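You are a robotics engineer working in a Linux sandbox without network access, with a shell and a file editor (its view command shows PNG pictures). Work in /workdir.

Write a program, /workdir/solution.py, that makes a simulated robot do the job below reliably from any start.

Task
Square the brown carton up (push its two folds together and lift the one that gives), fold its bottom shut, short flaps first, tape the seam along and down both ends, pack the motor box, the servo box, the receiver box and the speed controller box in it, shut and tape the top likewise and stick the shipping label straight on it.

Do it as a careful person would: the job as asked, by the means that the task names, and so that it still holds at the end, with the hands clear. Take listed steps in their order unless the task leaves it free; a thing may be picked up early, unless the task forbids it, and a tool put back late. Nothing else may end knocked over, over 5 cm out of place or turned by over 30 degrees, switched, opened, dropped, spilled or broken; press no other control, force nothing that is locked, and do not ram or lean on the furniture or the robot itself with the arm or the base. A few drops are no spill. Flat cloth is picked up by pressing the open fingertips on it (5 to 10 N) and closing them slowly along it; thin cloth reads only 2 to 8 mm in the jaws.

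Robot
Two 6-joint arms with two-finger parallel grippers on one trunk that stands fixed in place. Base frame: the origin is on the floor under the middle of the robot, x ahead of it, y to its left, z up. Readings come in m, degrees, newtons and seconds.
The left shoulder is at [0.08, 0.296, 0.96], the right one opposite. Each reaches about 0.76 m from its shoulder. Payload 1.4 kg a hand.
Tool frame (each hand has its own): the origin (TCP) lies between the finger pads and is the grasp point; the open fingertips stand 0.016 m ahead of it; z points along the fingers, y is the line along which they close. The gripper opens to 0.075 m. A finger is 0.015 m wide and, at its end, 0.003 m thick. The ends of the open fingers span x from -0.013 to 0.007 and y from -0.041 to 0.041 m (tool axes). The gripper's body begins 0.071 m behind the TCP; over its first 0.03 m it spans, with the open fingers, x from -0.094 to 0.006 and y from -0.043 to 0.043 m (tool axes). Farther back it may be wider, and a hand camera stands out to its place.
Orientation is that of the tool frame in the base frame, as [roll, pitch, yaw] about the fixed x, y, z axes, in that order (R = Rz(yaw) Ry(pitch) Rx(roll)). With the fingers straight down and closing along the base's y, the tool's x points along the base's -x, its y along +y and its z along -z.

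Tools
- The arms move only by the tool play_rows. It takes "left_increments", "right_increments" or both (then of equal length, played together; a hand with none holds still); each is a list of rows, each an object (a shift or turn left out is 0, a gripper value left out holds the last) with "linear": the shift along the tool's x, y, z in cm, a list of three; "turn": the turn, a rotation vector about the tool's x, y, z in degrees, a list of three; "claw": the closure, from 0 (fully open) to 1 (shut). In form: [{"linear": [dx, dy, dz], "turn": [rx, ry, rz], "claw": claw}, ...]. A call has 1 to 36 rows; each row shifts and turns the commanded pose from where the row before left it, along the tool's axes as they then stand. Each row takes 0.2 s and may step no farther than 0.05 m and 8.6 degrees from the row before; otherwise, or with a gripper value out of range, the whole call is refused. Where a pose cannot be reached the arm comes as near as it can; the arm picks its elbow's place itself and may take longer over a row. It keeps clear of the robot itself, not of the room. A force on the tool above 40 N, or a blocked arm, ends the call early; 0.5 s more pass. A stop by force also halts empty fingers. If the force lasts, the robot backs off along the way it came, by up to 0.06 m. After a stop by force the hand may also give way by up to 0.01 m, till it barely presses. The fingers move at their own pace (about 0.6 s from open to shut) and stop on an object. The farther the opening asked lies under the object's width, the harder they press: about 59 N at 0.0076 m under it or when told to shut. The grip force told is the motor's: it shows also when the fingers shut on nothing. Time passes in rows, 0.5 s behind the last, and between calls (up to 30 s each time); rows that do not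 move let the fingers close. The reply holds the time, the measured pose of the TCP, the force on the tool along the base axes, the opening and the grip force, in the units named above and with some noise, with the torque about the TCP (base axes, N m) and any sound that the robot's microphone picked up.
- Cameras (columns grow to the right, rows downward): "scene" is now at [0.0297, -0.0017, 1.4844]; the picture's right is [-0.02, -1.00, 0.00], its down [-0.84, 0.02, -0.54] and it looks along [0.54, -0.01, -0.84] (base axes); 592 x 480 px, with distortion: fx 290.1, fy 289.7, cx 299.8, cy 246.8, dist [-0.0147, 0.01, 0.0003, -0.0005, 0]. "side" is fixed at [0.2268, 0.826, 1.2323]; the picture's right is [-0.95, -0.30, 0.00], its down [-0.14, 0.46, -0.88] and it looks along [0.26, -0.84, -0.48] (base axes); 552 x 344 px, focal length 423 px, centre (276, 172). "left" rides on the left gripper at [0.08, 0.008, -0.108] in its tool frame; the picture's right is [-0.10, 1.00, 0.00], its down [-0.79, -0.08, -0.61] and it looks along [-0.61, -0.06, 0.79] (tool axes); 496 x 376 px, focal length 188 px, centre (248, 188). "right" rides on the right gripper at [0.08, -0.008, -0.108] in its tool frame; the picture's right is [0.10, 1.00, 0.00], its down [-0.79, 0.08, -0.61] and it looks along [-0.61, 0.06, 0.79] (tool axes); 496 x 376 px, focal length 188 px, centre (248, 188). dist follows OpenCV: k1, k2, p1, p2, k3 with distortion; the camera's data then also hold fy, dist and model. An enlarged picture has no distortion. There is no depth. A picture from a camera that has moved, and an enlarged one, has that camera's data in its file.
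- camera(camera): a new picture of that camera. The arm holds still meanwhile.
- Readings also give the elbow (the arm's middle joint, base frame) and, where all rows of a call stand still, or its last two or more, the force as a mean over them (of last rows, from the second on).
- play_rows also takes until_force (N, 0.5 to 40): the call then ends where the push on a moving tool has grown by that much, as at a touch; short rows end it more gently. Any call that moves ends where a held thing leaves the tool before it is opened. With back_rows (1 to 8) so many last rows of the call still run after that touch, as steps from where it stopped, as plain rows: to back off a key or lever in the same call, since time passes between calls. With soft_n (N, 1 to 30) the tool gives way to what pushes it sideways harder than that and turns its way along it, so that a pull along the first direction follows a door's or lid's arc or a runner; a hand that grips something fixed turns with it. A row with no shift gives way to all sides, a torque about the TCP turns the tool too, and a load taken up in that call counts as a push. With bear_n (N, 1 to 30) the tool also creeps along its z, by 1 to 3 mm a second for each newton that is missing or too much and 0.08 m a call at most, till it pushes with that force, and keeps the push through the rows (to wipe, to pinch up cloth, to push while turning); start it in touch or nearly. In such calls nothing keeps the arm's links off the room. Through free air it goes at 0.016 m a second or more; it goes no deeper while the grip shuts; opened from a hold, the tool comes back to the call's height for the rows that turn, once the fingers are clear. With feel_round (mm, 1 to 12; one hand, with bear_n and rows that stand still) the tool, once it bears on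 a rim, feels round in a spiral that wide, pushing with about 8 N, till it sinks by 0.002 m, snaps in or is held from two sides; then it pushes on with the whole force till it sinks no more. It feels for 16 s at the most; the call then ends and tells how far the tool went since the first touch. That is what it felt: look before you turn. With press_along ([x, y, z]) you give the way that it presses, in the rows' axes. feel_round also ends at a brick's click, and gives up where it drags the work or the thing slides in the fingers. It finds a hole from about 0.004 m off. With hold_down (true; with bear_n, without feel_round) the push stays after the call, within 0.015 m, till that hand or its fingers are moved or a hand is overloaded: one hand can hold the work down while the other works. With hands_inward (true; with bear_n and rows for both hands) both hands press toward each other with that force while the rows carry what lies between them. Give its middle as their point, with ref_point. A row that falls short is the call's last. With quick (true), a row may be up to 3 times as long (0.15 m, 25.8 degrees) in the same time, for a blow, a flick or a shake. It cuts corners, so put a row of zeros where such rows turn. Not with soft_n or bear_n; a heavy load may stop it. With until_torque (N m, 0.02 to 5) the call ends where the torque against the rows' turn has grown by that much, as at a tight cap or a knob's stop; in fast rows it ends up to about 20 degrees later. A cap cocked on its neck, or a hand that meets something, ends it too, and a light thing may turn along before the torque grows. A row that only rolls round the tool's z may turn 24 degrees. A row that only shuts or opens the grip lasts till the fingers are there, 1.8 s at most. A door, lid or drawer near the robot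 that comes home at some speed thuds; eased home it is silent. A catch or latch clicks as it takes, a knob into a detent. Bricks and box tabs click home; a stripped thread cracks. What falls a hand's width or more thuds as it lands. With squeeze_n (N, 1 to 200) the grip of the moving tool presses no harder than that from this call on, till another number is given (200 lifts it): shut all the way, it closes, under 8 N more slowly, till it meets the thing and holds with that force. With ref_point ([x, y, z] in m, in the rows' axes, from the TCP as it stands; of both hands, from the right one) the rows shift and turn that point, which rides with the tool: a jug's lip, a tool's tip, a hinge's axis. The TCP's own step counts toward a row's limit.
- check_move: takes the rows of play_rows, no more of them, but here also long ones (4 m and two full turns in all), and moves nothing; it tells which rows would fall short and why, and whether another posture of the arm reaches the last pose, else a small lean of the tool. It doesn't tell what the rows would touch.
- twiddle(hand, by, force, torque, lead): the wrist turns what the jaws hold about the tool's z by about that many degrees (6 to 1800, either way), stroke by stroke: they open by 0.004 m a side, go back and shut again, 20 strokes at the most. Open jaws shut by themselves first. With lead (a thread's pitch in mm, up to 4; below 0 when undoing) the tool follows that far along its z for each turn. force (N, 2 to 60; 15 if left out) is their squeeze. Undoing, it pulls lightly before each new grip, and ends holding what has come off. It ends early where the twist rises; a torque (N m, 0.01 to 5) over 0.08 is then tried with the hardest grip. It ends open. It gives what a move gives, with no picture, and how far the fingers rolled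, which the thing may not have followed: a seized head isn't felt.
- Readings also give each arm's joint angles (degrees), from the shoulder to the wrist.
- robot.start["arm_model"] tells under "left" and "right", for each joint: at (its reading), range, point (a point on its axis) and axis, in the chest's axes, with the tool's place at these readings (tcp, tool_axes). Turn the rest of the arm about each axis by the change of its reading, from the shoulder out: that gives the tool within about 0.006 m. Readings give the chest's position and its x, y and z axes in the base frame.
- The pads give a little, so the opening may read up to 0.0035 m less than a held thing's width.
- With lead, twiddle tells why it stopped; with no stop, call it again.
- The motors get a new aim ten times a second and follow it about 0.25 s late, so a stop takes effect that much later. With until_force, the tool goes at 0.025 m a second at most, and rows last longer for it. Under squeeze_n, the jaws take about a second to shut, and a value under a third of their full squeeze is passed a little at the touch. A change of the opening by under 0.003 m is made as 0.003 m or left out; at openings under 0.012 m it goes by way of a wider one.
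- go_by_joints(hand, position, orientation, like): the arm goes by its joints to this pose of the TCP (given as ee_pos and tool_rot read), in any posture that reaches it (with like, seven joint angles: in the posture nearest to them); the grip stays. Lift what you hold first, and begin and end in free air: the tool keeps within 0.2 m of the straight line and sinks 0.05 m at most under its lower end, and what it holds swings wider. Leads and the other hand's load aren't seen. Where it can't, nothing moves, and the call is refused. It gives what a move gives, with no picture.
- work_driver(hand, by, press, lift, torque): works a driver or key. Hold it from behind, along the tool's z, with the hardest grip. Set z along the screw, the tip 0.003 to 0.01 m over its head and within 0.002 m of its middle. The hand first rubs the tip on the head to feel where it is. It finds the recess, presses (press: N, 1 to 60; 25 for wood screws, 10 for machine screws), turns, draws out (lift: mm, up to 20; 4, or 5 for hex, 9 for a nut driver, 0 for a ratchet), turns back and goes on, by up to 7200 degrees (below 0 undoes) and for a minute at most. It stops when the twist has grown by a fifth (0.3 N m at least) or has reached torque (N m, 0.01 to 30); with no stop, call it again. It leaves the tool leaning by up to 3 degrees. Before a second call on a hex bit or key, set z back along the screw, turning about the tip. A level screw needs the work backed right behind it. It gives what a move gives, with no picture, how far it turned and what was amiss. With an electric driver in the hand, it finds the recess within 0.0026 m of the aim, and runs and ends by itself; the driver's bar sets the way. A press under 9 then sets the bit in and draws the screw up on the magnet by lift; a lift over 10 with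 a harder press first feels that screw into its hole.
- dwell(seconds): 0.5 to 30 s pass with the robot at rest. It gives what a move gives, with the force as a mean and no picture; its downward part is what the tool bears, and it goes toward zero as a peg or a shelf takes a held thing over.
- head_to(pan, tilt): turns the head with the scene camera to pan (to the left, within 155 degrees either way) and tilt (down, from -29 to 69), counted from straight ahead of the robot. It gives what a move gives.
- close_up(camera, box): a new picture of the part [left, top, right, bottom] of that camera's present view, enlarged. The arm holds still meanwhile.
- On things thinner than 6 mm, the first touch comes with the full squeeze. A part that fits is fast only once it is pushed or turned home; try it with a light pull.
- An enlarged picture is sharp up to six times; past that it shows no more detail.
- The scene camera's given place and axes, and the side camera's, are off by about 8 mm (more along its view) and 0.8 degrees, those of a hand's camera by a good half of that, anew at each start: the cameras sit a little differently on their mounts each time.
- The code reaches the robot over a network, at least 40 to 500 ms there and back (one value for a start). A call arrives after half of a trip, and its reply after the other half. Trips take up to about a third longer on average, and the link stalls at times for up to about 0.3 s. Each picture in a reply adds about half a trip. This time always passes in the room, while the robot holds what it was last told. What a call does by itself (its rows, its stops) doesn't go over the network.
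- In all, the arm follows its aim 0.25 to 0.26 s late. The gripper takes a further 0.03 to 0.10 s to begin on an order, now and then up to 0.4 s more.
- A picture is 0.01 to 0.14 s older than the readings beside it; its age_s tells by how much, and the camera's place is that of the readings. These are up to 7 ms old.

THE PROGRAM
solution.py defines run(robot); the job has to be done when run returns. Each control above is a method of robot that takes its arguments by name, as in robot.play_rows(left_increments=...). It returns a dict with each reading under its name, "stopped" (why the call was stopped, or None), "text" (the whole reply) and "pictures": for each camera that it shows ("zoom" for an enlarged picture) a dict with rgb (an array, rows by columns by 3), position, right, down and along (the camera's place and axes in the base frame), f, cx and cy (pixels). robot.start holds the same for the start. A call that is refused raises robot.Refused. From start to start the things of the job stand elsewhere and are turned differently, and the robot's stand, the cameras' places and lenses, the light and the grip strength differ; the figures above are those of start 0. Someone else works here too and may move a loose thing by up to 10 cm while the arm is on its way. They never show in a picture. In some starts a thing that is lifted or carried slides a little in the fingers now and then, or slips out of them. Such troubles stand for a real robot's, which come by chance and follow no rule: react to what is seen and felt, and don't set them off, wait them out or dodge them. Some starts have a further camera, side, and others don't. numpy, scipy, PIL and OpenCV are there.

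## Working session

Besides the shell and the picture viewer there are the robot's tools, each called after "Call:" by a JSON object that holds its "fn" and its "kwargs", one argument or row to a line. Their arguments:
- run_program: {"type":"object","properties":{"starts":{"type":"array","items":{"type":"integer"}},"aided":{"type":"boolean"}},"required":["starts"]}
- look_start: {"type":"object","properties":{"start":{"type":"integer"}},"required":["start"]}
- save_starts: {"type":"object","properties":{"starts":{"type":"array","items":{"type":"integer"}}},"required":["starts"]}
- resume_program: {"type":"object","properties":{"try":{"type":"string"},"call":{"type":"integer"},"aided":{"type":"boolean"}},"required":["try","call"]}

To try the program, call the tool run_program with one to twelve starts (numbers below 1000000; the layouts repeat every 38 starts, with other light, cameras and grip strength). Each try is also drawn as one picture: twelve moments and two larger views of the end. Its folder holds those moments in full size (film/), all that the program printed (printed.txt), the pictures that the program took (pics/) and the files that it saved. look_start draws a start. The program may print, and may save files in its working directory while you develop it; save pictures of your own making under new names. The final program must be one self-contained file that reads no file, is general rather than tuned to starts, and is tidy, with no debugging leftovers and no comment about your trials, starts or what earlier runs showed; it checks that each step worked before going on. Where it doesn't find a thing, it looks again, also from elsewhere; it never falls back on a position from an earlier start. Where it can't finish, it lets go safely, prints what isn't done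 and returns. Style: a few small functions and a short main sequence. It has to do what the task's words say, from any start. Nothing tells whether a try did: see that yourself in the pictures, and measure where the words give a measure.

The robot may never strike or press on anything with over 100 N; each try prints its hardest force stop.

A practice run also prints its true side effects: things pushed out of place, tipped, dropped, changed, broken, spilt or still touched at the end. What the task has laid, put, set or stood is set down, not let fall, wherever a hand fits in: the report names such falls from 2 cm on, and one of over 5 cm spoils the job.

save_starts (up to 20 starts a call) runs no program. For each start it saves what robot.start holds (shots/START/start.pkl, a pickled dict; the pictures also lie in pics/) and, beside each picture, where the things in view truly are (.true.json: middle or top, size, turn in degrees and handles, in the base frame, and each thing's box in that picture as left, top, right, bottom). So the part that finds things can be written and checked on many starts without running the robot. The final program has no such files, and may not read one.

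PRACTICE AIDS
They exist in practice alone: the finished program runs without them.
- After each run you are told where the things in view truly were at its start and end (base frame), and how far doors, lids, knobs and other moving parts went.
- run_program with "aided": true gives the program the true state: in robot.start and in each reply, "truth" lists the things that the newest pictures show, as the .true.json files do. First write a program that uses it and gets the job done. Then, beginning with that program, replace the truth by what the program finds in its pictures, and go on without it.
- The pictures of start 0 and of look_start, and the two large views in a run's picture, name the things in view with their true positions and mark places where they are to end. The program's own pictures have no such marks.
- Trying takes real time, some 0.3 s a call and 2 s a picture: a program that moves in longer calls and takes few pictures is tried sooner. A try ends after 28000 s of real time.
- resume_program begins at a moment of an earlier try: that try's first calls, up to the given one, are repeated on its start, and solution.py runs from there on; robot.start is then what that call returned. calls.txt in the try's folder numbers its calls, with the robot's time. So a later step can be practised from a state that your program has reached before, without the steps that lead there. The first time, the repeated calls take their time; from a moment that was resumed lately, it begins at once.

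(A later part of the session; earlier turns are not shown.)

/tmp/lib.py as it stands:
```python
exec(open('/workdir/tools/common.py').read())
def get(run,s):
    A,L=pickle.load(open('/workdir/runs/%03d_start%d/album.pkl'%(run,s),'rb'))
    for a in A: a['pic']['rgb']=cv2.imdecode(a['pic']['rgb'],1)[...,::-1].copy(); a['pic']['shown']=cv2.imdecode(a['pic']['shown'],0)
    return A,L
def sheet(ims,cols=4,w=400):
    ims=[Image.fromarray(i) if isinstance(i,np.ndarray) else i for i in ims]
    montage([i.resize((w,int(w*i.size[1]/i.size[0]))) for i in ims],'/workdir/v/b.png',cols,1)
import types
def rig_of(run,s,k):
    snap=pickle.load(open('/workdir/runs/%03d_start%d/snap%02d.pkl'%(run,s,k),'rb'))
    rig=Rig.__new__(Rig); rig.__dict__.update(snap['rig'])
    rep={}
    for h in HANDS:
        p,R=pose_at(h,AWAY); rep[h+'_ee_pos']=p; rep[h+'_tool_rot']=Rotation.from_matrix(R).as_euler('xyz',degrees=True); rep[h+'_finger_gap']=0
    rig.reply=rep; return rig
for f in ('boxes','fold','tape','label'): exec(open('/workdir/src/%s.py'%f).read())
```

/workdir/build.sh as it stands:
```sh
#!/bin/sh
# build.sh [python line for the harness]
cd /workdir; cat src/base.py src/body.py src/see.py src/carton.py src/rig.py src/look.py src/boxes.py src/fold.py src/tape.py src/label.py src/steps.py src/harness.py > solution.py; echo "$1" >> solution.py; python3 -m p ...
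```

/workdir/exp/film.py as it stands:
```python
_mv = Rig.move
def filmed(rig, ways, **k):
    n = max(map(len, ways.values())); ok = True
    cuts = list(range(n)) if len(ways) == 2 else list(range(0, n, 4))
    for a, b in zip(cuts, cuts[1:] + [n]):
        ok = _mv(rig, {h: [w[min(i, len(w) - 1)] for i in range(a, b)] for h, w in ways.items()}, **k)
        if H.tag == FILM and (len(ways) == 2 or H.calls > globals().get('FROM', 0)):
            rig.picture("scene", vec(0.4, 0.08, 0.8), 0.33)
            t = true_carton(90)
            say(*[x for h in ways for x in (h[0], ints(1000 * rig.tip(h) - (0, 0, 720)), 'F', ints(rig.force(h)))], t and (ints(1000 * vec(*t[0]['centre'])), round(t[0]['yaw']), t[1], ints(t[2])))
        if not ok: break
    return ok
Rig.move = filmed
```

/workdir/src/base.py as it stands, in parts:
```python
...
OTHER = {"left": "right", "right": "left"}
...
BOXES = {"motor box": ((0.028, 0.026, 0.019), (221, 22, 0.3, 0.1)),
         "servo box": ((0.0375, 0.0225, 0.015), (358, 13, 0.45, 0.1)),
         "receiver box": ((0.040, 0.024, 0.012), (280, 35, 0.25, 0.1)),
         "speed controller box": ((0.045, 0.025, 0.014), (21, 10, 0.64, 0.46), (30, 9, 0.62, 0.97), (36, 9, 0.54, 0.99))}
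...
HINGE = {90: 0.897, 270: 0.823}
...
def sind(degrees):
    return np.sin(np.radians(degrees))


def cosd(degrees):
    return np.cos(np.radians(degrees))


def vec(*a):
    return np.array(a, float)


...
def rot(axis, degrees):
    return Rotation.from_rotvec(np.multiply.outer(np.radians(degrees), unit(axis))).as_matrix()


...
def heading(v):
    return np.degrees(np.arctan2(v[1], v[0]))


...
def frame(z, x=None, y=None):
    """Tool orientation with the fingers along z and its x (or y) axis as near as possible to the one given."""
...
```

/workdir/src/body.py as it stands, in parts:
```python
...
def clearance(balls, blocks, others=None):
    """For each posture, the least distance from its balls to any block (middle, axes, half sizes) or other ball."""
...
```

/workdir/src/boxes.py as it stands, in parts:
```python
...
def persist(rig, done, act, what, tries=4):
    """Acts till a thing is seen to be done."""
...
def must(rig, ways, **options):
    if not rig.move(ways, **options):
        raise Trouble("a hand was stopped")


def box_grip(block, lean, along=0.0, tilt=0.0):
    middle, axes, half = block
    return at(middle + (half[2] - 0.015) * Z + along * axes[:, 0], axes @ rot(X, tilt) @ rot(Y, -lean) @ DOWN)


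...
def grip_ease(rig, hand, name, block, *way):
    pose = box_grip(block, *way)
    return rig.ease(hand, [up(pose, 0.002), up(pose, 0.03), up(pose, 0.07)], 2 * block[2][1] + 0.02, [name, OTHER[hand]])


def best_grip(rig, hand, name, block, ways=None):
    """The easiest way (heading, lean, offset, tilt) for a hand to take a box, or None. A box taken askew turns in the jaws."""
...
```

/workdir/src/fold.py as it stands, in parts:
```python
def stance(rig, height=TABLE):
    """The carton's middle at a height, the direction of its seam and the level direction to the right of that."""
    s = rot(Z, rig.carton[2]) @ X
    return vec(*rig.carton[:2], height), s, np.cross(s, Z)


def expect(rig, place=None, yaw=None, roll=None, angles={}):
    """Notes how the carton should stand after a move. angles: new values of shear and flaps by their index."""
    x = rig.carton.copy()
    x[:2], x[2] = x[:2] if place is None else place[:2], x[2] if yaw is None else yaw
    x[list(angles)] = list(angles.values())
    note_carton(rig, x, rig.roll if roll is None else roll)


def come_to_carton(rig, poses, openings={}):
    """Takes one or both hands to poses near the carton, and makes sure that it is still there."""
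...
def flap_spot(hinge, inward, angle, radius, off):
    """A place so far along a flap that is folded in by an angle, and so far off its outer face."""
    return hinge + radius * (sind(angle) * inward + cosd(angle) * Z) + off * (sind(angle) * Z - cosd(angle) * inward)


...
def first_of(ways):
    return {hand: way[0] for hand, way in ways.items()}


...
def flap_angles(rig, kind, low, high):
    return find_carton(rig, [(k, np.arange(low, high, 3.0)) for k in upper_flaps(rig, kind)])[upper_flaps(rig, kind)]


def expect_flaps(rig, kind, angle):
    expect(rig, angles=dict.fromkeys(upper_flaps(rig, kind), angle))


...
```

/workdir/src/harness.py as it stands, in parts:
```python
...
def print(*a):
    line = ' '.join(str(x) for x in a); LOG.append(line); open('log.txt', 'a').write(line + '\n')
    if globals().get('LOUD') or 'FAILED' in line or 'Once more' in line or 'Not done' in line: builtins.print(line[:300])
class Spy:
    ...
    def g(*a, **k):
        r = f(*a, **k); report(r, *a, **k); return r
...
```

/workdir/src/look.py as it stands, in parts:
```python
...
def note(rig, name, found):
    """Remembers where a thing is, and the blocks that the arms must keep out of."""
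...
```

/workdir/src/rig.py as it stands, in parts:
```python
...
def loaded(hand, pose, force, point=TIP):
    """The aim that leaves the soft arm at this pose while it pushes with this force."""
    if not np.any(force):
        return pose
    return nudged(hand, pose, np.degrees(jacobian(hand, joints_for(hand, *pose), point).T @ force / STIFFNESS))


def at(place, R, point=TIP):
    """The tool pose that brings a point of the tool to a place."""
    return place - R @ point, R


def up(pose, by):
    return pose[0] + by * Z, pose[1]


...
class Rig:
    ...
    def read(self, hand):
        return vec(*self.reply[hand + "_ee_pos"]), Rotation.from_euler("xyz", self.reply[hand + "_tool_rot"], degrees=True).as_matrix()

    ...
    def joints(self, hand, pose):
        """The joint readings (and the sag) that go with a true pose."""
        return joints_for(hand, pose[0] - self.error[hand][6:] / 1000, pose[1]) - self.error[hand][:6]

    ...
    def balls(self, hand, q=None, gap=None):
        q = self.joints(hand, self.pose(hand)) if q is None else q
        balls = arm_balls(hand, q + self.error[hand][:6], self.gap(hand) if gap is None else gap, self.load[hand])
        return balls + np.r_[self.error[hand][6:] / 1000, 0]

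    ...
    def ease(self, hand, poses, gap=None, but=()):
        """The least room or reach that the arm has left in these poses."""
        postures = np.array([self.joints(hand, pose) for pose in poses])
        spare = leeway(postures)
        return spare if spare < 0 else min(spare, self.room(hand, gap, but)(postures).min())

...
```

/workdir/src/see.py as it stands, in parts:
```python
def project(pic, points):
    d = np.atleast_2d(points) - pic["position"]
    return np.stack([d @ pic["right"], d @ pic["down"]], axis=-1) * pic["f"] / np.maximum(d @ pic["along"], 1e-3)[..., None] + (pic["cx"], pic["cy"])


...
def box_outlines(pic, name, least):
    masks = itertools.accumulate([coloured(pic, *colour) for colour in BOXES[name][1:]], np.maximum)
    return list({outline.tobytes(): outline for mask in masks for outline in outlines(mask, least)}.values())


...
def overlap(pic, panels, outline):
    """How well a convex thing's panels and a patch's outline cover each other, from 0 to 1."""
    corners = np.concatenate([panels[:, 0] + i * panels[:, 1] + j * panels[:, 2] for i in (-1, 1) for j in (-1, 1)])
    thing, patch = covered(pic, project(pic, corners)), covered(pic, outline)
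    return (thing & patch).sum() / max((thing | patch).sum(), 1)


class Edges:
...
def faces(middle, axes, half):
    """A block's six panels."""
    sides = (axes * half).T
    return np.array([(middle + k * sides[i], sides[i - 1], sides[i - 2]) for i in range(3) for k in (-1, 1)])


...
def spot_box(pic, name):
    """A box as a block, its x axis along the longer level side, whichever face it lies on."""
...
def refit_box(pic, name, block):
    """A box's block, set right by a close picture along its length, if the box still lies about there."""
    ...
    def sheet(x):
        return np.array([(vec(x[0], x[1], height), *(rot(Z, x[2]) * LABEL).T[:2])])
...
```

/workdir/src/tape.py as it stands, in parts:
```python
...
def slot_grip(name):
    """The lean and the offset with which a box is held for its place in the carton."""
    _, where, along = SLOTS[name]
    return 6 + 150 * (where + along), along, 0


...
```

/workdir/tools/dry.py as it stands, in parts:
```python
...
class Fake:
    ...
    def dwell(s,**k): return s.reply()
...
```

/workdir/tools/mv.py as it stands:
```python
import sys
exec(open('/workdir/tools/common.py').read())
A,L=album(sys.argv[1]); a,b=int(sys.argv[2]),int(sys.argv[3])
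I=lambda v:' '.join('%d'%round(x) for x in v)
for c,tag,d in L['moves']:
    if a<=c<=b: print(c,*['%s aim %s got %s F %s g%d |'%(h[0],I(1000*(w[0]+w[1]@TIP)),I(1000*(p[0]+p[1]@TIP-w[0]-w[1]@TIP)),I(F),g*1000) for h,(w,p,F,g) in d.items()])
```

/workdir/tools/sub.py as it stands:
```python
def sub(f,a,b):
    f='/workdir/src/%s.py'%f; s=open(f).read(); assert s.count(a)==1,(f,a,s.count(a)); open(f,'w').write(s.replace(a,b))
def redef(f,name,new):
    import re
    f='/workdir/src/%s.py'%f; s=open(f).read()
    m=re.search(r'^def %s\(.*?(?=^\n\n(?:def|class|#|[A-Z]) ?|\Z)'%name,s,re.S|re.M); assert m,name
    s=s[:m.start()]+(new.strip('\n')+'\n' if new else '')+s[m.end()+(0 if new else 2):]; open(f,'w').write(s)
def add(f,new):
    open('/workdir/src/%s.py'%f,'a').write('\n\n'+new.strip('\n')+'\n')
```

```bash
cd /workdir; cat > /tmp/e1.py <<'E'
exec(open('/tmp/lib.py').read())
rig=rig_of(126,17,11)
for pitch,side,lean,tilt in ((0,0,40,25),(8,0,40,25),(8,15,40,25),(12,15,40,20),(5,20,35,25),(10,25,30,25)):
  res=[]
  for cx,cy,yaw in ((0.372,0,93),(0.35,0.03,80),(0.40,-0.03,102),(0.35,-0.03,102),(0.40,0.03,80)):
    expect(rig,vec(cx,cy),yaw)
    top,s,n=stance(rig,HINGE[270]); out=[]
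    P={}
    for hand,inward,R,point in (('left',-n,frame(n*sind(pitch)-s*sind(side)-Z*cosd(pitch)*cosd(side),x=-n),vec(-0.022,0,-0.005)),('right',n,rot(s,-tilt)@frame(s*sind(lean)-Z*cosd(lean),x=-s),vec(0,0,-0.012))):
        P[hand]=[at(flap_spot(top-0.0768*inward,inward,a,r,off), R,point) for a,r,off in ((0,0.125,-0.02),(0,0.0755,-0.015),(-15,0.0755,0),(-36,0.0755,0))]
        out.append(round(1000*rig.ease(hand,P[hand],0.0,['carton',OTHER[hand]])))
        out.append(round(1000*rig.ease(hand,P[hand][:2],0.0,[OTHER[hand]])))
    c=min(clearance(rig.balls('left',rig.joints('left',a),0.0),[],rig.balls('right',rig.joints('right',b),0.0)[0])[0] for a,b in zip(P['left'],P['right']))
    res.append((out,round(1000*c)))
  print(pitch,side,lean,tilt,res, (R[:,2]@n).round(2), (R[:,1]@n).round(2))
E
python3 /tmp/e1.py; grep -n "def packing_place" -A6 src/*.py
```

```text
0 0 40 25 [([-61, -61, 64, 0], -22), ([-38, -17, 39, 0], -11), ([-55, -55, 87, 0], -19), ([-62, -62, 59, 0], -15), ([-58, -58, 76, 0], -31)] 0.32 -0.91
8 0 40 25 [([-31, 4, 64, 0], -21), ([8, 19, 39, 0], -21), ([-39, -39, 87, 0], -17), ([-31, 2, 59, 0], -21), ([-31, -20, 76, 0], -21)] 0.32 -0.91
8 15 40 25 [([23, 17, 64, 0], -15), ([33, 17, 39, 0], -15), ([3, 17, 87, 0], -15), ([44, 17, 59, 0], -15), ([-31, 17, 76, 0], -15)] 0.32 -0.91
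12 15 40 20 [([37, 18, 70, 0], -10), ([48, 18, 41, 0], -10), ([15, 18, 93, 0], -10), ([56, 18, 59, 0], -10), ([6, 18, 79, 0], -10)] 0.26 -0.94
5 20 35 25 [([24, 16, 66, 0], -15), ([29, 16, 46, 0], -15), ([8, 16, 88, 0], -15), ([50, 16, 59, 0], -15), ([-31, 16, 78, 0], -15)] 0.35 -0.91
10 25 30 25 [([54, 16, 68, 1], -13), ([57, 16, 54, 1], -13), ([38, 16, 88, 1], -13), ([80, 16, 59, 1], -13), ([12, 16, 80, 1], -13)] 0.37 -0.91
src/tape.py:283:def packing_place(rig):
src/tape.py-284-    return vec(max(0.38, rig.edges[0] + 0.065), 0.0)
src/tape.py-285-
src/tape.py-286-
src/tape.py-287-def slot_grip(name):
src/tape.py-288-    """The lean and the offset with which a box is held for its place in the carton."""
src/tape.py-289-    _, where, along = SLOTS[name]
```

```bash
cd /workdir; cat > /tmp/e1.py <<'E'
exec(open('/tmp/lib.py').read())
rig=rig_of(126,17,11)
for pitch,side,swing,lean,tilt in ((10,25,-25,40,25),(10,25,-35,40,25),(10,25,-25,50,25),(10,30,-30,45,30),(10,25,0,55,30)):
  res=[]
  for cx,cy,yaw in ((0.372,0,93),(0.35,0.03,80),(0.40,-0.03,102),(0.35,-0.03,102),(0.40,0.03,80)):
    expect(rig,vec(cx,cy),yaw)
    top,s,n=stance(rig,HINGE[270]); out=[]
    P={}
    for hand,inward,R,point in (('left',-n,frame(n*sind(pitch)-s*sind(side)-Z*cosd(pitch)*cosd(side),x=-rot(Z,swing)@n),vec(-0.022,0,-0.005)),('right',n,rot(s,-tilt)@frame(s*sind(lean)-Z*cosd(lean),x=-s),vec(0,0,-0.012))):
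        P[hand]=[at(flap_spot(top-0.0768*inward,inward,a,r,off), R,point) for a,r,off in ((0,0.125,-0.02),(0,0.0755,-0.015),(-15,0.0755,0),(-36,0.0755,0))]
        out.append(round(1000*rig.ease(hand,P[hand],0.0,['carton',OTHER[hand]])))
        out.append(round(1000*rig.ease(hand,P[hand][:2],0.0,[OTHER[hand]])))
    c=min(clearance(rig.balls('left',rig.joints('left',a),0.0),[],rig.balls('right',rig.joints('right',b),0.0)[0])[0] for a,b in zip(P['left'],P['right']))
    res.append((out,round(1000*c)))
  print(pitch,side,swing,lean,tilt,res)
E
python3 /tmp/e1.py
```

```text
10 25 -25 40 25 [([50, 16, 64, 0], 41), ([55, 16, 39, 0], 41), ([33, 16, 87, 0], 41), ([75, 16, 59, 0], 41), ([11, 16, 76, 0], 41)]
10 25 -35 40 25 [([50, 16, 64, 0], 58), ([56, 16, 39, 0], 58), ([32, 16, 87, 0], 58), ([74, 16, 59, 0], 58), ([12, 16, 76, 0], 58)]
10 25 -25 50 25 [([50, 16, 60, 0], 53), ([55, 16, 31, 0], 53), ([33, 16, 87, 0], 53), ([75, 16, 55, 0], 53), ([11, 16, 72, 0], 53)]
10 30 -30 45 30 [([62, 15, 57, 0], 61), ([63, 15, 33, 0], 61), ([47, 15, 81, 0], 61), ([90, 15, 52, 0], 61), ([18, 15, 68, 0], 61)]
10 25 0 55 30 [([54, 16, 53, -1], 23), ([57, 16, 32, -1], 23), ([38, 16, 68, -1], 23), ([80, 16, 35, -1], 23), ([12, 16, 65, -1], 23)]
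```

```bash
cd /workdir; python3 - <<'E'
exec(open('/workdir/tools/sub.py').read())
redef('fold','spread_long_flaps','''
def spread_long_flaps(rig):
    """Bends the long top flaps a little outward, so that the short ones will pass. Flanks push their edges, since tips may dig in."""
    def flanks(*steps):
        top, s, n = stance(rig, HINGE[rig.roll])
        hands = (("left", -n, frame(0.15 * n - 0.42 * s - 0.9 * Z, x=-rot(Z, -25) @ n), vec(-0.022, 0, -0.005)),
                 ("right", n, rot(s, -25) @ frame(s * sind(40) - Z * cosd(40), x=-s), vec(0, 0.008, -0.02)))
        return {hand: [loaded(hand, at(flap_spot(top - 0.0768 * inward, inward, angle, radius, off), R, point), -push * inward, point)
                       for angle, radius, off, push in steps] for hand, inward, R, point in hands}

    def act():
        come_to_carton(rig, first_of(flanks((0, 0.13, -0.02, 0))))
        must(rig, flanks((0, 0.075, -0.02, 0), (0, 0.075, 0, 0), (-10, 0.075, 0, 5), (-23, 0.075, 0, 7)), step=0.01)
        expect_flaps(rig, 0, -12)
        rig.reply = rig.robot.dwell(seconds=3)
        must(rig, flanks((-10, 0.075, 0, 0), (0, 0.08, -0.015, 0), (0, 0.13, -0.02, 0)), step=0.015)
    persist(rig, lambda: flap_angles(rig, 0, -36, 20).max() < -2, act, "the long top flaps do not stay open", 3)
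''')
E
./build.sh "RESUME=(126,17,11); LAST=12; FILM='spread_long_flaps'; FROM=9999; LOUD=1
$(cat exp/film.py | sed 's/vec(0.4, 0.08, 0.8), 0.33/vec(0.38, 0.0, 0.85), 0.2/')"
```

```text
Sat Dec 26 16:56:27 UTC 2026
```

Call:
{"fn": "resume_program", "kwargs": {
  "try": "126_start17",
  "call": 374,
  "aided": true
}}

```text
start 17: the program ran to its end; ended at 1122 s after 40 calls; force stops 0; side effects: none; picture: runs/128_start17/film.png
truly, at the start (base frame, m): brown carton middle [0.473, 0.007, 0.722], turned -80.0 degrees; motor box middle [0.577, -0.337, 0.739], turned -8.0 degrees; brown carton inside top [0.429, 0.0, 0.798], turned -80.0 degrees; servo box middle [0.404, -0.349, 0.735], turned -104.0 degrees; receiver box middle [0.496, -0.348, 0.732], turned 93.0 degrees; speed controller box middle [0.395, -0.457, 0.734], turned -178.0 degrees; shipping label middle [0.588, 0.27, 0.795], turned -89.0 degrees; red tape gun middle [0.518, 0.459, 0.749], turned -8.0 degrees; label feeder middle [0.614, 0.271, 0.757], turned -89.0 degrees; brown carton right bottom flap middle [0.42, -0.185, 0.724], turned to -0.0 degrees (shut 90.0, open 0.0)
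truly, at the end (base frame, m): brown carton middle [0.456, 0.005, 0.772], turned -89.0 degrees; motor box middle [0.577, -0.337, 0.739], turned -8.0 degrees; brown carton inside top [0.379, 0.003, 0.728], turned -89.0 degrees; servo box middle [0.288, -0.341, 0.735], turned 139.0 degrees; receiver box middle [0.289, -0.449, 0.732], turned 117.0 degrees; speed controller box middle [0.395, -0.457, 0.734], turned -178.0 degrees; shipping label middle [0.588, 0.27, 0.795], turned -89.0 degrees; red tape gun middle [0.34, 0.491, 0.749], turned 97.0 degrees
truly, parts that move: brown carton right bottom flap turns from 90 (shut) to 0 (open) degrees: -0 at the start, -0.4 to 143 on the way, 89.9 at the end; brown carton left wall turns from 90 (shut) to 0 (open) degrees: 2 at the start, 2 to 135 on the way, 90.8 at the end; brown carton left top flap turns from 90 (shut) to 0 (open) degrees: 0 at the start, -106.4 to 0 on the way, -60.5 at the end; brown carton left bottom flap turns from 90 (shut) to 0 (open) degrees: 0 at the start, -1.3 to 143.4 on the way, 89.9 at the end; brown carton front top flap turns from 90 (shut) to 0 (open) degrees: 0 at the start, -21.5 to 8.5 on the way, -9.2 at the end; brown carton front bottom flap turns from 90 (shut) to 0 (open) degrees: 0 at the start, 0 to 90.3 on the way, 90.2 at the end; brown carton back wall turns from 90 (shut) to 0 (open) degrees: 178 at the start, 45 to 178 on the way, 89.2 at the end; brown carton back top flap turns from 90 (shut) to 0 (open) degrees: 0 at the start, -31.8 to 1.9 on the way, -15.1 at the end
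   #375 carton r270 372 4 93 90 | 0 3 s0.15 err 0 1 0 0 ?
   #389 l 412 5 155 F 3 -2 2 r 334 22 158 F 0 0 2 ('449 6 772', -87, 90.8, '90 90 ? ? 0 1 -60 -61')
   #391 l 431 7 154 F -6 2 -1 r 317 21 158 F 4 3 0 ('448 6 773', -87, 90.8, '90 90 ? ? -1 -3 -60 -61')
   #393 l 449 7 154 F 5 -4 0 r 302 23 157 F 7 4 0 ('449 5 772', -88, 90.8, '90 90 ? ? -12 -13 -60 -61')
   #395 l 467 6 150 F -16 5 -3 r 282 24 152 F 7 5 0 ('455 4 772', -89, 90.8, '90 90 ? ? -22 -31 -59 -60')
   #398 l 445 7 153 F 7 -2 1 r 303 23 160 F 0 0 1 ('456 5 772', -89, 90.8, '90 90 ? ? -9 -16 -59 -60')
   #400 l 418 7 159 F 5 -2 0 r 329 22 163 F -2 -3 0 ('456 5 772', -89, 90.8, '90 90 ? ? -9 -15 -59 -60')
   #402 l 413 6 208 F -1 0 -2 r 334 22 212 F -1 0 -3 ('456 5 772', -89, 90.8, '90 90 ? ? -9 -15 -59 -60')
   #414 carton r270 379 4 91 90 | -9 -12 s0.16 err 0 1 0 0 ?
== 12 spread_long_flaps done: call 414, clock 1121, cpu 8
```

```bash
cd /workdir; ./build.sh "ROLLS=1"; for s in 8 22 21; do echo "--- $s"; grep -v "roller\|heard: rip" runs/126_start$s/log.txt | grep -B3 -A2 "Once more" | cut -c1-170; done; sed -n 255,341p src/tape.py
```

```text
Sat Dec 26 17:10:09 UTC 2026
--- 8
--- 22
--- 21
   #229 carton r0 422 25 87 4 |  s0.15 err -2 -1 0 -1 ?
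   #230 carton r0 422 25 88 4 |  s0.15 err -2 -1 0 0 ?
   #241 square_up stopped in row 14 (right hand): the force on the tool changed by as much as was asked; the commanded pose now lies on the row's li
Once more, since the fold has not given.
   #247 carton r0 424 33 89 4 |  s0.13 err -1 0 0 0 ?
   #248 carton r0 424 33 88 4 |  s0.14 err -1 0 0 -1 ?
--
   #341 carton r90 428 75 38 92 |  s0.15 err 2 -1 1 0 ?
   #344 handle 0 2 0 ('err', '1 -1 0', 0.0)
   #349 tape_seam stopped in row 5 (left hand): the held thing left the tool; the commanded pose is now the measured one
Once more, since a hand was stopped.
   #352 carton r90 428 75 38 92 |  s0.15 err 2 0 1 0 ?
   #354 carton r90 428 75 38 92 |  s0.15 err 2 -1 1 0 ?

def far_end_picture(rig):
    """The end that the head cannot see, through the left hand's open fingers."""
    top, s, _ = stance(rig, HINGE[rig.roll])

    def view(turn, tilt):
        way = rig.carton[2] + turn
        return top + 0.11 * s + 0.085 * rot(Z, way) @ X + 0.065 * Z, leaning(180, tilt, way + 180)
    turn, tilt = max(itertools.product(range(30, 61, 5), range(0, 41, 10)), key=lambda v: min(rig.ease("left", [view(*v)], OPEN), 0.025) - (v[0] + v[1]) / 1e4)
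    rig.travel("left", view(turn, tilt), opening=OPEN)
    return rig.picture("left", top + 0.11 * s, 0.1)


def taped(rig):
    """Whether the tape shows along the seam and down both ends."""
    return bare_seam(rig) <= 1 and bare_spots(rig, far_end_picture(rig), tail(rig, 1)) <= 1


def tape_seam(rig):
    persist(rig, lambda: taped(rig), lambda: run_tape(rig), "the tape does not hold", 3)


def turn_upright(rig):
    roll_to(rig, 180, rolling_place(rig) + (0.03, 0))
    roll_to(rig, 270, packing_place(rig))
    move_carton(rig, packing_place(rig), 90)


def packing_place(rig):
    return vec(max(0.38, rig.edges[0] + 0.065), 0.0)


def slot_grip(name):
    """The lean and the offset with which a box is held for its place in the carton."""
    _, where, along = SLOTS[name]
    return 6 + 150 * (where + along), along, 0


def slot_way(rig, name, shift=0.0):
    """The right hand's poses from over the carton down to a box's place in it."""
    floor, s, n = stance(rig, TABLE + 0.0075)
    (lane, where, _), (lean, along, _), half = SLOTS[name], slot_grip(name), rig.seen[name][2]
    poses = []
    for height, out, extra in ((0.19, 1, 18 - lean), (0.12, 1, (18 - lean) / 4), (0.075, 1, 0), (0.048, 0.15, 0), (0.004, 0, 0)):
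        axes = rot(Z, rig.carton[2]) @ rot(X, -9 if lane > 0 else 7 * (1 - out)) @ rot(Y, -extra)
        middle = floor + (half[2] + height) * Z + (lane + out * (0.008 - 0.75 * lane)) * n + (where + shift - out * (where + along - 0.015) * (out == 1 or where > 0)) * s
        poses.append(box_grip((middle, axes, half), lean, along))
    return poses


def in_carton(rig, name):
    """Whether the right hand's camera sees a box of this colour in the carton."""
    floor, s, n = stance(rig, TABLE + 0.02)
    rig.travel("right", slot_way(rig, name)[0])
    pic = rig.picture("right", floor, 0.16)
    inside = covered(pic, project(pic, floor + CUBE * (0.103, 0.073, 0.015) @ np.array([s, n, Z])))
    return (coloured(pic, *BOXES[name][1]) & inside).sum() * pixel_size(pic, floor) ** 2 > 0.0006


def pack_box(rig, name):
    def grip(block):
        return best_grip(rig, "right", name, block, [slot_grip(name)])
    flap_angles(rig, 2, -90, 30)
    for _ in range(2):
        if not grip(find(rig, name)):
            shift_box(rig, name, [("right", vec(0.36, -0.34), grip)])
            park(rig)
    if not grip(rig.seen[name]):
        raise Trouble("the %s cannot be taken" % name)
    take_box(rig, "right", name, *grip(rig.seen[name]))
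    rig.travel("right", slot_way(rig, name)[0])
    slide = check_hold(rig, "right", name, *slot_grip(name)[:2], 0.013)
    way = slot_way(rig, name, -slide)
    must(rig, {"right": way[1:-1]}, step=0.015)
    for shift in (0, -0.008, 0.008):
        over, place = slot_way(rig, name, shift - slide)[-2:]
        rig.move({"right": [over]})
        rig.move({"right": [place]}, step=0.01, until_force=14)
        if rig.pose("right")[0][2] < place[0][2] + 0.008:
            break
    release(rig, "right", 0.011)
    rig.move({"right": way[-2::-1]}, step=0.025)


def pack(rig):
    for name in SLOTS:
        persist(rig, lambda: in_carton(rig, name), lambda: pack_box(rig, name), "the %s does not get into the carton" % name)
```

```bash
cd /workdir; for s in 8 22; do echo "--- $s"; sed -n '/== 12/,/== 13/p' runs/126_start$s/log.txt | cut -c1-170; done; python3 tools/mv.py 126_start8 419 450; python3 tools/mv.py 126_start22 387 402
```

```text
--- 8
== 12 spread_long_flaps done: call 425, clock 1150, cpu 8
   #432 carton r270 369 0 93 90 | -54 -60 s0.17 err 0 -4 0 -1 ?
Once more, since the speed controller box is not in the fingers.
   #449 carton r270 369 0 93 90 | -54 -60 s0.17 err 0 -3 0 -1 ?
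Once more, since the speed controller box has been moved.
   #460 carton r270 369 0 93 90 | -54 -60 s0.17 err 0 -4 0 -1 ?
Once more, since the speed controller box has been moved.
   #471 carton r270 369 0 93 90 | -54 -60 s0.17 err 0 -3 0 -1 ?
   #482 slide speed controller box 0.006 6 3 0
   #484 slide speed controller box 0.006 14 4 -3
   #498 carton r270 363 0 93 90 | -57 -57 s0.17 err 0 -3 0 0 ?
   #526 carton r270 361 2 94 90 | -57 -57 s0.15 err 0 -3 0 0 ?
   #553 carton r270 355 0 93 90 | -57 -57 s0.15 err 0 -2 0 0 ?
== 13 pack done: call 575, clock 1464, cpu 42
--- 22
== 12 spread_long_flaps done: call 393, clock 1142, cpu 8
   #398 carton r270 370 -1 93 90 | -57 -60 s0.16 err -1 0 0 0 ?
Once more, since the speed controller box is not in the fingers.
   #414 carton r270 370 -1 94 90 | -57 -60 s0.17 err -1 1 0 1 ?
   #440 carton r270 364 1 91 90 | -57 -60 s0.15 err -2 0 0 0 ?
   #466 carton r270 364 1 92 90 | -57 -60 s0.14 err -1 1 0 1 ?
   #492 carton r270 356 2 92 90 | -57 -60 s0.13 err -1 1 0 0 ?
== 13 pack done: call 513, clock 1395, cpu 32
419 l aim 490 2 866 got -14 -6 0 F -12 4 6 g0 | r aim 256 0 866 got 22 10 10 F 7 0 5 g0 |
421 l aim 435 -1 933 got 2 -1 0 F 1 0 -2 g0 | r aim 311 3 933 got -2 2 -1 F -2 0 -2 g0 |
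422 l aim 82 546 1004 got 2 -3 6 F 1 5 3 g0 |
424 r aim 82 -546 1004 got 0 0 1 F 1 -4 1 g0 |
427 r aim 368 15 929 got -3 1 1 F -5 -5 -2 g0 |
431 r aim 82 -546 1004 got 0 2 -1 F 0 -3 3 g0 |
435 r aim 566 -184 797 got -3 3 0 F 7 2 0 g74 |
438 r aim 570 -187 773 got -4 3 -2 F -14 -3 0 g74 |
439 r aim 574 -191 776 got -2 4 0 F 10 3 -1 g74 |
440 r aim 574 -191 736 got -3 4 0 F -1 0 2 g74 |
441 r aim 574 -191 736 got -4 3 -2 F 4 1 -1 g0 |
442 r aim 574 -191 736 got -2 3 0 F -4 -1 0 g20 |
443 r aim 565 -187 774 got -1 4 -3 F 9 2 -1 g20 |
444 r aim 368 15 929 got 0 1 2 F 1 2 2 g20 |
448 r aim 82 -546 1004 got 1 1 0 F 2 -5 3 g20 |
387 l aim 491 -2 866 got -18 -4 -1 F -9 2 5 g0 | r aim 258 -2 866 got 20 8 10 F 2 -4 4 g0 |
389 l aim 437 -5 933 got 0 -1 -2 F -3 2 -2 g0 | r aim 313 0 933 got -2 0 0 F -1 0 -4 g0 |
390 l aim 82 546 1004 got 1 -1 -1 F 0 4 1 g0 |
392 r aim 82 -546 1004 got 0 -2 0 F 0 3 -3 g0 |
394 r aim 370 14 929 got -2 -2 0 F -7 -6 -2 g0 |
397 r aim 82 -546 1004 got -2 -2 -2 F 1 -6 2 g0 |
401 r aim 334 -425 797 got 1 4 1 F 1 -1 2 g74 |
```

```bash
cd /workdir; cat > /tmp/e2.py <<'E'
exec(open('/tmp/lib.py').read())
ims=[]
for s,lo,hi in ((8,433,480),(22,399,420)):
    A,L=get(126,s)
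    for a in A:
        if lo<=a['call']<=hi:
            t=a['truth'].get('speed controller box')
            print(s,a['call'],a['camera'],t and (np.round(t['centre'],3),round(t['yaw'])))
            if a['camera']=='right' and a['pic']['f']>190 and t: ims.append(a['pic']['rgb'])
sheet(ims,4,400)
E
python3 /tmp/e2.py; python3 tools/mv.py 126_start22 401 410;  python3 tools/mv.py 126_start8 450 482; grep -n "def refit_box" -B2 -A22 src/see.py
```

```text
8 433 scene (array([ 0.587, -0.183,  0.734]), 1)
8 434 scene (array([ 0.587, -0.183,  0.734]), 1)
8 436 right (array([ 0.587, -0.183,  0.734]), 1)
8 437 right (array([ 0.587, -0.183,  0.734]), 1)
8 445 right (array([ 0.602, -0.278,  0.734]), 3)
8 446 right (array([ 0.602, -0.278,  0.734]), 3)
8 449 scene (array([ 0.602, -0.278,  0.734]), 3)
8 450 scene (array([ 0.602, -0.278,  0.734]), 3)
8 451 scene (array([ 0.602, -0.278,  0.734]), 3)
8 453 right (array([ 0.602, -0.278,  0.734]), 3)
8 454 right (array([ 0.602, -0.278,  0.734]), 3)
8 456 right (array([ 0.602, -0.278,  0.734]), 3)
8 457 right (array([ 0.602, -0.278,  0.734]), 3)
8 460 scene (array([ 0.602, -0.278,  0.734]), 3)
8 461 scene (array([ 0.602, -0.278,  0.734]), 3)
8 462 scene (array([ 0.602, -0.278,  0.734]), 3)
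8 464 right (array([ 0.602, -0.278,  0.734]), 3)
8 465 right (array([ 0.602, -0.278,  0.734]), 3)
8 467 right (array([ 0.602, -0.278,  0.734]), 3)
8 468 right (array([ 0.602, -0.278,  0.734]), 3)
8 471 scene (array([ 0.602, -0.278,  0.734]), 3)
8 472 scene (array([ 0.602, -0.278,  0.734]), 3)
8 473 scene (array([ 0.602, -0.278,  0.734]), 3)
8 475 right (array([ 0.602, -0.278,  0.734]), 3)
8 476 right (array([ 0.602, -0.278,  0.734]), 3)
22 399 scene (array([ 0.348, -0.433,  0.734]), 155)
22 400 scene (array([ 0.348, -0.433,  0.734]), 155)
22 402 right (array([ 0.348, -0.433,  0.734]), 155)
22 403 right (array([ 0.348, -0.433,  0.734]), 155)
22 411 right (array([ 0.372, -0.483,  0.734]), 155)
22 412 right (array([ 0.372, -0.483,  0.734]), 155)
22 414 scene (array([ 0.372, -0.483,  0.734]), 155)
22 415 scene (array([ 0.372, -0.483,  0.734]), 155)
22 416 scene (array([ 0.372, -0.483,  0.734]), 155)
22 418 right (array([ 0.372, -0.483,  0.734]), 155)
22 419 right (array([ 0.372, -0.483,  0.734]), 155)
401 r aim 334 -425 797 got 1 4 1 F 1 -1 2 g74 |
404 r aim 333 -427 773 got 0 2 1 F 0 0 3 g74 |
405 r aim 334 -428 772 got -1 1 2 F 1 0 1 g74 |
406 r aim 334 -428 732 got 0 1 1 F -1 0 3 g74 |
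407 r aim 333 -428 732 got -1 1 1 F 0 0 0 g0 |
408 r aim 333 -428 732 got -1 1 1 F -1 0 0 g20 |
409 r aim 328 -425 782 got 0 0 0 F 3 -2 -3 g20 |
410 r aim 370 14 929 got -4 0 2 F 2 0 3 g20 |
452 r aim 582 -279 797 got 1 3 0 F -2 0 0 g74 |
455 r aim 368 15 929 got -3 2 3 F 2 1 1 g74 |
459 r aim 82 -546 1004 got 0 2 1 F 1 -4 2 g74 |
463 r aim 582 -279 797 got -5 1 0 F -10 0 0 g74 |
466 r aim 368 15 929 got -2 1 4 F 5 4 3 g74 |
470 r aim 82 -546 1004 got 1 0 0 F 0 -2 2 g74 |
474 r aim 582 -279 797 got -4 3 0 F -8 0 1 g74 |
477 r aim 582 -281 773 got 1 4 2 F -13 -1 0 g74 |
478 r aim 581 -285 771 got -3 4 0 F -5 0 0 g74 |
479 r aim 581 -285 731 got -3 4 0 F -1 0 1 g74 |
480 r aim 580 -285 731 got -3 4 0 F 6 0 1 g49 |
481 r aim 582 -281 793 got -4 1 -4 F 11 0 -2 g49 |
196-
197-
198:def refit_box(pic, name, block):
199-    """A box's block, set right by a close picture along its length, if the box still lies about there."""
200-    middle, axes, half = block
201-
202-    def moved(x):
203-        return vec(*x[:2], middle[2]), rot(Z, x[2]), half
204-    x = Edges(cropped(pic, middle, 0.09), middle).fit(lambda x: faces(*moved(x)), [vec(*middle[:2], heading(axes[:, 0]))], 0.016, 10)[0]
205-    along = (x[:2] - middle[:2]) @ axes[:2, 0]
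206-    if abs(along) < 0.025 and any(overlap(pic, faces(*moved(x)), outline) > 0.6 for outline in box_outlines(pic, name, 60)):
207-        # a slanting view tells little of the distance
208-        x[:2] -= along * axes[:2, 0] * np.linalg.norm(unit(middle - pic["position"])[:2])
209-        return moved(x)
210-
211-
212-def spot_slide(pic, name, block):
213-    """How far along its length a held box lies from a block, if it lies that way at all."""
214-    (middle, axes, half), pic = block, dict(pic, shown=np.ones_like(pic["shown"]))
215-    fits = [(overlap(pic, faces(middle + by * axes[:, 0], axes, half), outline), by)
216-            for outline in box_outlines(pic, name, 200) for by in np.arange(-0.06, 0.061, 0.002)]
217-    return max(fits + [(0.5, None)], key=lambda f: f[0])[1]
218-
219-
220-def spot_label(pic, height=FEEDER_TOP):
```

View /workdir/v/b.png

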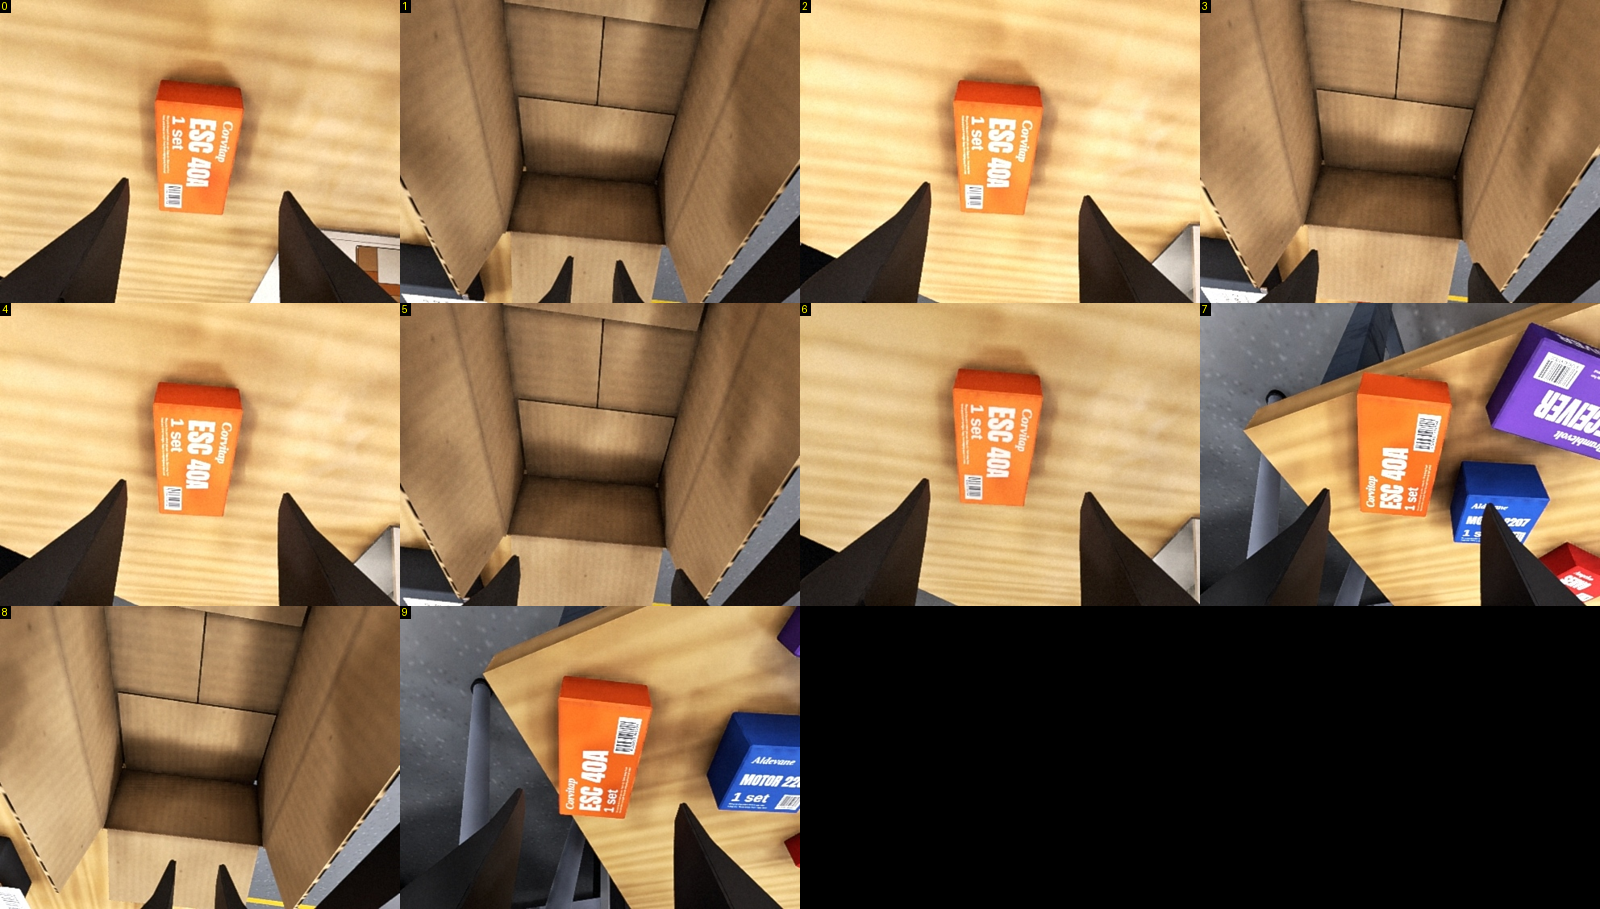

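```bash
cd /workdir; sed -n 120,197p src/see.py; cat > /tmp/e2.py <<'E'
exec(open('/tmp/lib.py').read())
A,L=get(126,8); name='speed controller box'; ims=[]
for a in A:
    if a['call'] in (437,454,465,476):
        t=a['truth'][name]; pic=a['pic']; half=vec(*BOXES[name][0])
        block=(vec(*t['centre']),rot(Z,t['yaw']),half)
        r=refit_box(pic,name,block)
        print(a['call'], r and (1000*(r[0]-block[0])).round(), [round(overlap(pic,faces(*block),o),2) for o in box_outlines(pic,name,60)])
        im=pic['rgb'].copy()
        for o in box_outlines(pic,name,60): cv2.polylines(im,[np.int32(o).reshape(-1,1,2)],True,(0,0,255),1)
        ims.append(im)
        hsv=cv2.cvtColor(np.float32(pic['rgb']/255),cv2.COLOR_RGB2HSV); u=np.int32(project(pic,block[0]+vec(0.03,0.0,0.014))[0]); print(np.median(hsv[u[1]-15:u[1]+15,u[0]-15:u[0]+15].reshape(-1,3),axis=0), np.median(hsv[20:100,20:400].reshape(-1,3),axis=0))
sheet(ims,4,400)
E
python3 /tmp/e2.py
```

```text
        return (maps[way, v * inside, u * inside] * inside) @ lengths

    def slide(self, shape, x, reach, step, yaws, level):
        """Poses near x (place, yaw, further values) with their support, the best first."""
        line = np.arange(-int(reach / step), int(reach / step) + 1) * step
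        shifts = np.stack(np.meshgrid(line, line, 0), axis=-1).reshape(-1, 3)
        found = []
        for yaw in yaws:
            turned = np.r_[x[:2], x[2] + yaw, x[3:]]
            scores = self.support(*self.samples(shape(turned), (0.02, 0.01, 0.006)[level]), level, shifts)
            found.append((scores.max(), np.r_[x[:2] + shifts[scores.argmax(), :2], turned[2:]]))
        return sorted(found, key=lambda f: -f[0])

    def fit(self, shape, starts, reach, turn, free=()):
        """The values that fit shape(x) best, their support and its share of the edges. free: index and trial values."""
        grain = np.degrees(0.014 / np.linalg.norm(np.ptp(self.samples(shape(starts[0]))[0], axis=0)))
        found = []
        for _, x in [best for x in starts for best in self.slide(shape, x, reach, 0.005, np.arange(-turn, turn + grain, grain), 0)[:3 - (len(starts) > 1)]]:
            for level, step in ((1, 0.0025), (1, 0.0015), (2, 0.0007)):
                for index, values in free:
                    trials = [np.r_[x[:index], value, x[index + 1:]] for value in values if step > 0.002 or abs(value - x[index]) < 13]
                    x = max((self.slide(shape, trial, 3.1 * step, step, [0], level)[0] for trial in trials), key=lambda f: f[0])[1]
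                score, x = self.slide(shape, x, 3.1 * step, step, np.linspace(-1, 1, 7) * grain * step / 0.0025, level)[0]
            found.append((score, x))
        score, x = max(found, key=lambda f: f[0])
        return x, score, score / self.strokes(*self.samples(shape(x)), 2)[1].sum()


def faces(middle, axes, half):
    """A block's six panels."""
    sides = (axes * half).T
    return np.array([(middle + k * sides[i], sides[i - 1], sides[i - 2]) for i in range(3) for k in (-1, 1)])


def spot_table(pic):
    """The table's front, right and left edges, and the block that the leaning instruction card takes up."""
    xs, ys = np.arange(0.14, 0.95, 0.004), np.arange(-0.7, 0.85, 0.004)
    uv = project(pic, np.stack(np.meshgrid(xs, ys, TABLE, indexing="ij"), axis=-1)[:, :, 0]).astype(np.float32) - 0.5
    h, s, v = colours(cv2.remap(pic["rgb"], uv, None, cv2.INTER_LINEAR))
    wood = (np.abs(h - 38) < 18) & (s > 0.22)
    light = np.median(v[wood & (v > 0.3)])
    wood = cleaned(wood & (v > 0.55 * light), 3, 9)
    front = np.median(xs[wood[:, np.abs(ys - 0.1) < 0.4].argmax(axis=0)])
    rows = wood[(xs > front + 0.02) & (xs < front + 0.25)]
    right, left = np.percentile(ys[rows.argmax(axis=1)], 40), np.percentile(ys[::-1][rows[:, ::-1].argmax(axis=1)], 60)
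    paper = cleaned((s < 0.2) & (v > 0.75 * light) & (xs > front + 0.3)[:, None] & (ys > right), 3, 5)
    for outline in outlines(paper, 1500)[:1]:
        hull = np.column_stack([xs[0] + 0.004 * outline[:, 1], ys[0] + 0.004 * outline[:, 0], 0 * outline[:, 0]])
        hull = hull[np.argsort(hull[:, 1])]
        yaw = min(np.arange(-25, 26.0), key=lambda t: -(hull - hull.mean(axis=0)).dot(rot(Z, t)[:, 0]).min())
        axes = rot(Z, yaw)
        local = hull @ axes
        foot = local[local[:, 0] < local[:, 0].min() + 0.03]
        middle = axes @ vec(foot[:, 0].min() + 0.075, (foot[:, 1].min() + foot[:, 1].max()) / 2, TABLE + 0.12)
        return (front, right, left), (middle, axes @ rot(Y, 31), vec(0.012, np.ptp(foot[:, 1]) / 2 + 0.01, 0.15))


def spot_box(pic, name):
    """A box as a block, its x axis along the longer level side, whichever face it lies on."""
    half, (_, s, v) = BOXES[name][0], colours(pic["rgb"])
    found = [(0.06, None)]
    for outline in box_outlines(pic, name, 60):
        patch = covered(pic, outline) > 0
        printed = (patch & (s < 0.35) & (v > 0.45)).sum() > 0.02 * patch.sum()
        middle = cast(pic, (outline.min(axis=0) + outline.max(axis=0)) / 2, TABLE + half[2])[0]
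        if not (printed and whole(pic, outline) and 0.0012 < cv2.contourArea(np.float32(outline)) * pixel_size(pic, middle) ** 2 < 0.011):
            continue
        edges = Edges(cropped(pic, middle, 0.09), middle)
        for order, doubt in (((0, 1, 2), 1), ((0, 2, 1), 0.7), ((1, 2, 0), 0.7)):
            sizes = vec(*half)[list(order)]

            def block(x):
                return vec(x[0], x[1], TABLE + sizes[2]), rot(Z, x[2]), sizes
            x, _, share = edges.fit(lambda x: faces(*block(x)), [vec(*middle[:2], 0)], 0.016, 90)
            found.append((doubt * share * overlap(pic, faces(*block(x)), outline), block(x)))
    return max(found, key=lambda f: f[0])[1]


437 [ 2. -4.  0.] [0.77, 0.0, 0.0]
[26.1538  0.7668  0.9961] [35.7576  0.4651  0.8784]
454 [ 2. -3.  0.] [0.85, 0.01, 0.01]
[27.551   0.7608  0.9961] [37.0093  0.4385  0.9765]
465 [ 2. -4.  0.] [0.82]
[26.2693  0.7686  0.9961] [36.7567  0.4383  0.9373]
476 [-2. -2.  0.] [0.72]
[25.064   0.7565  0.9686] [36.4045  0.4439  0.8392]
```

View /workdir/v/b.png

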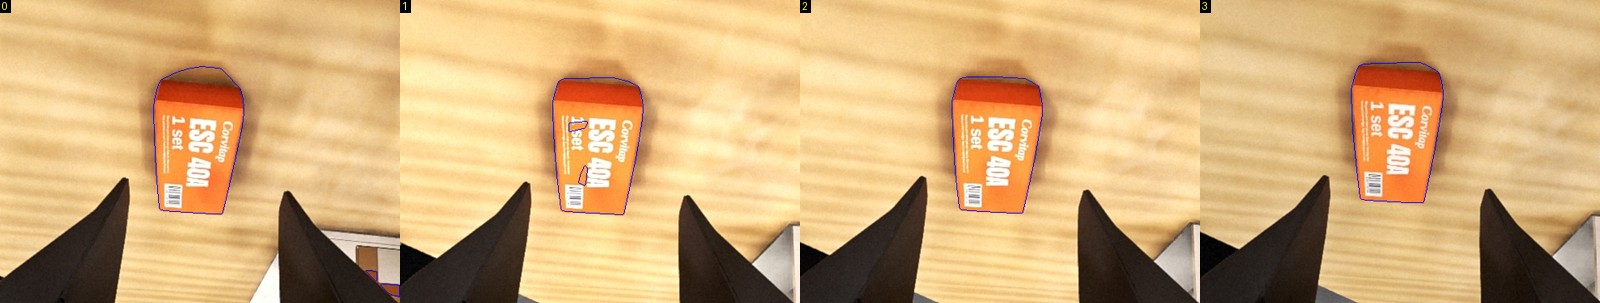

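```bash
cd /workdir; cat > /tmp/e2.py <<'E'
exec(open('/tmp/lib.py').read())
A,L=get(126,8); name='speed controller box'; rig=rig_of(126,8,12)
P={a['call']:a['pic'] for a in A}
for h,c in ((451,454),(462,465),(473,476)):
    b=spot_box(P[h],name); note(rig,name,b); g=best_grip(rig,'right',name,b,[slot_grip(name)])
    r=refit_box(P[c],name,b); print(b[0].round(4),heading(b[1][:,0]),g, r and (r[0].round(4),heading(r[1][:,0])))
    for blk in (b,r):
        if blk:
            bl=(blk[0],rot(Z,g[0])@b[1].T@blk[1],b[2]); pose=box_grip(bl,*g[1:])
            print('   ',round(grip_ease(rig,'right',name,bl,*g[1:]),4),[rig.joints('right',up(pose,z)).round(1) for z in (0.002,0.07)])
E
python3 /tmp/e2.py
```

```text
[ 0.5981 -0.2785  0.734 ] 2.0205113683469724 (2.0205113683469724, 11.399999999999999, -0.016, 0) (array([ 0.602 , -0.2817,  0.734 ]), 2.2860539816335237)
    0.0014 [array([ 2.2, 74.8, 37.8, 58.8, 88.9,  1.2]), array([ 2.2, 73.2, 25.4, 72.7, 88.9,  1.2])]
    -0.034 [array([ 1.8, 76.9, 33.5, 60.9, 88.7,  0.6]), array([ 1.8, 79.1, 13.5, 78.7, 88.7,  0.6])]
[ 0.5981 -0.2785  0.734 ] 2.020511368346978 (2.020511368346978, 11.399999999999999, -0.016, 0) (array([ 0.6012, -0.2819,  0.734 ]), 2.3838210541410203)
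    0.0014 [array([ 2.2, 74.8, 37.8, 58.8, 88.9,  1.2]), array([ 2.2, 73.2, 25.4, 72.7, 88.9,  1.2])]
    -0.034 [array([ 1.8, 76.4, 34.5, 60.4, 88.7,  0.5]), array([ 1.8, 79.1, 13.5, 78.7, 88.7,  0.5])]
[ 0.5981 -0.2785  0.734 ] 2.020511368346978 (2.020511368346978, 11.399999999999999, -0.016, 0) (array([ 0.5975, -0.2803,  0.734 ]), 3.1659576342009474)
    0.0014 [array([ 2.2, 74.8, 37.8, 58.8, 88.9,  1.2]), array([ 2.2, 73.2, 25.4, 72.7, 88.9,  1.2])]
    0.002 [array([ 2. , 74.4, 38.5, 58.4, 88.6, -0.1]), array([ 2. , 72.6, 26.7, 72. , 88.6, -0.1])]
```

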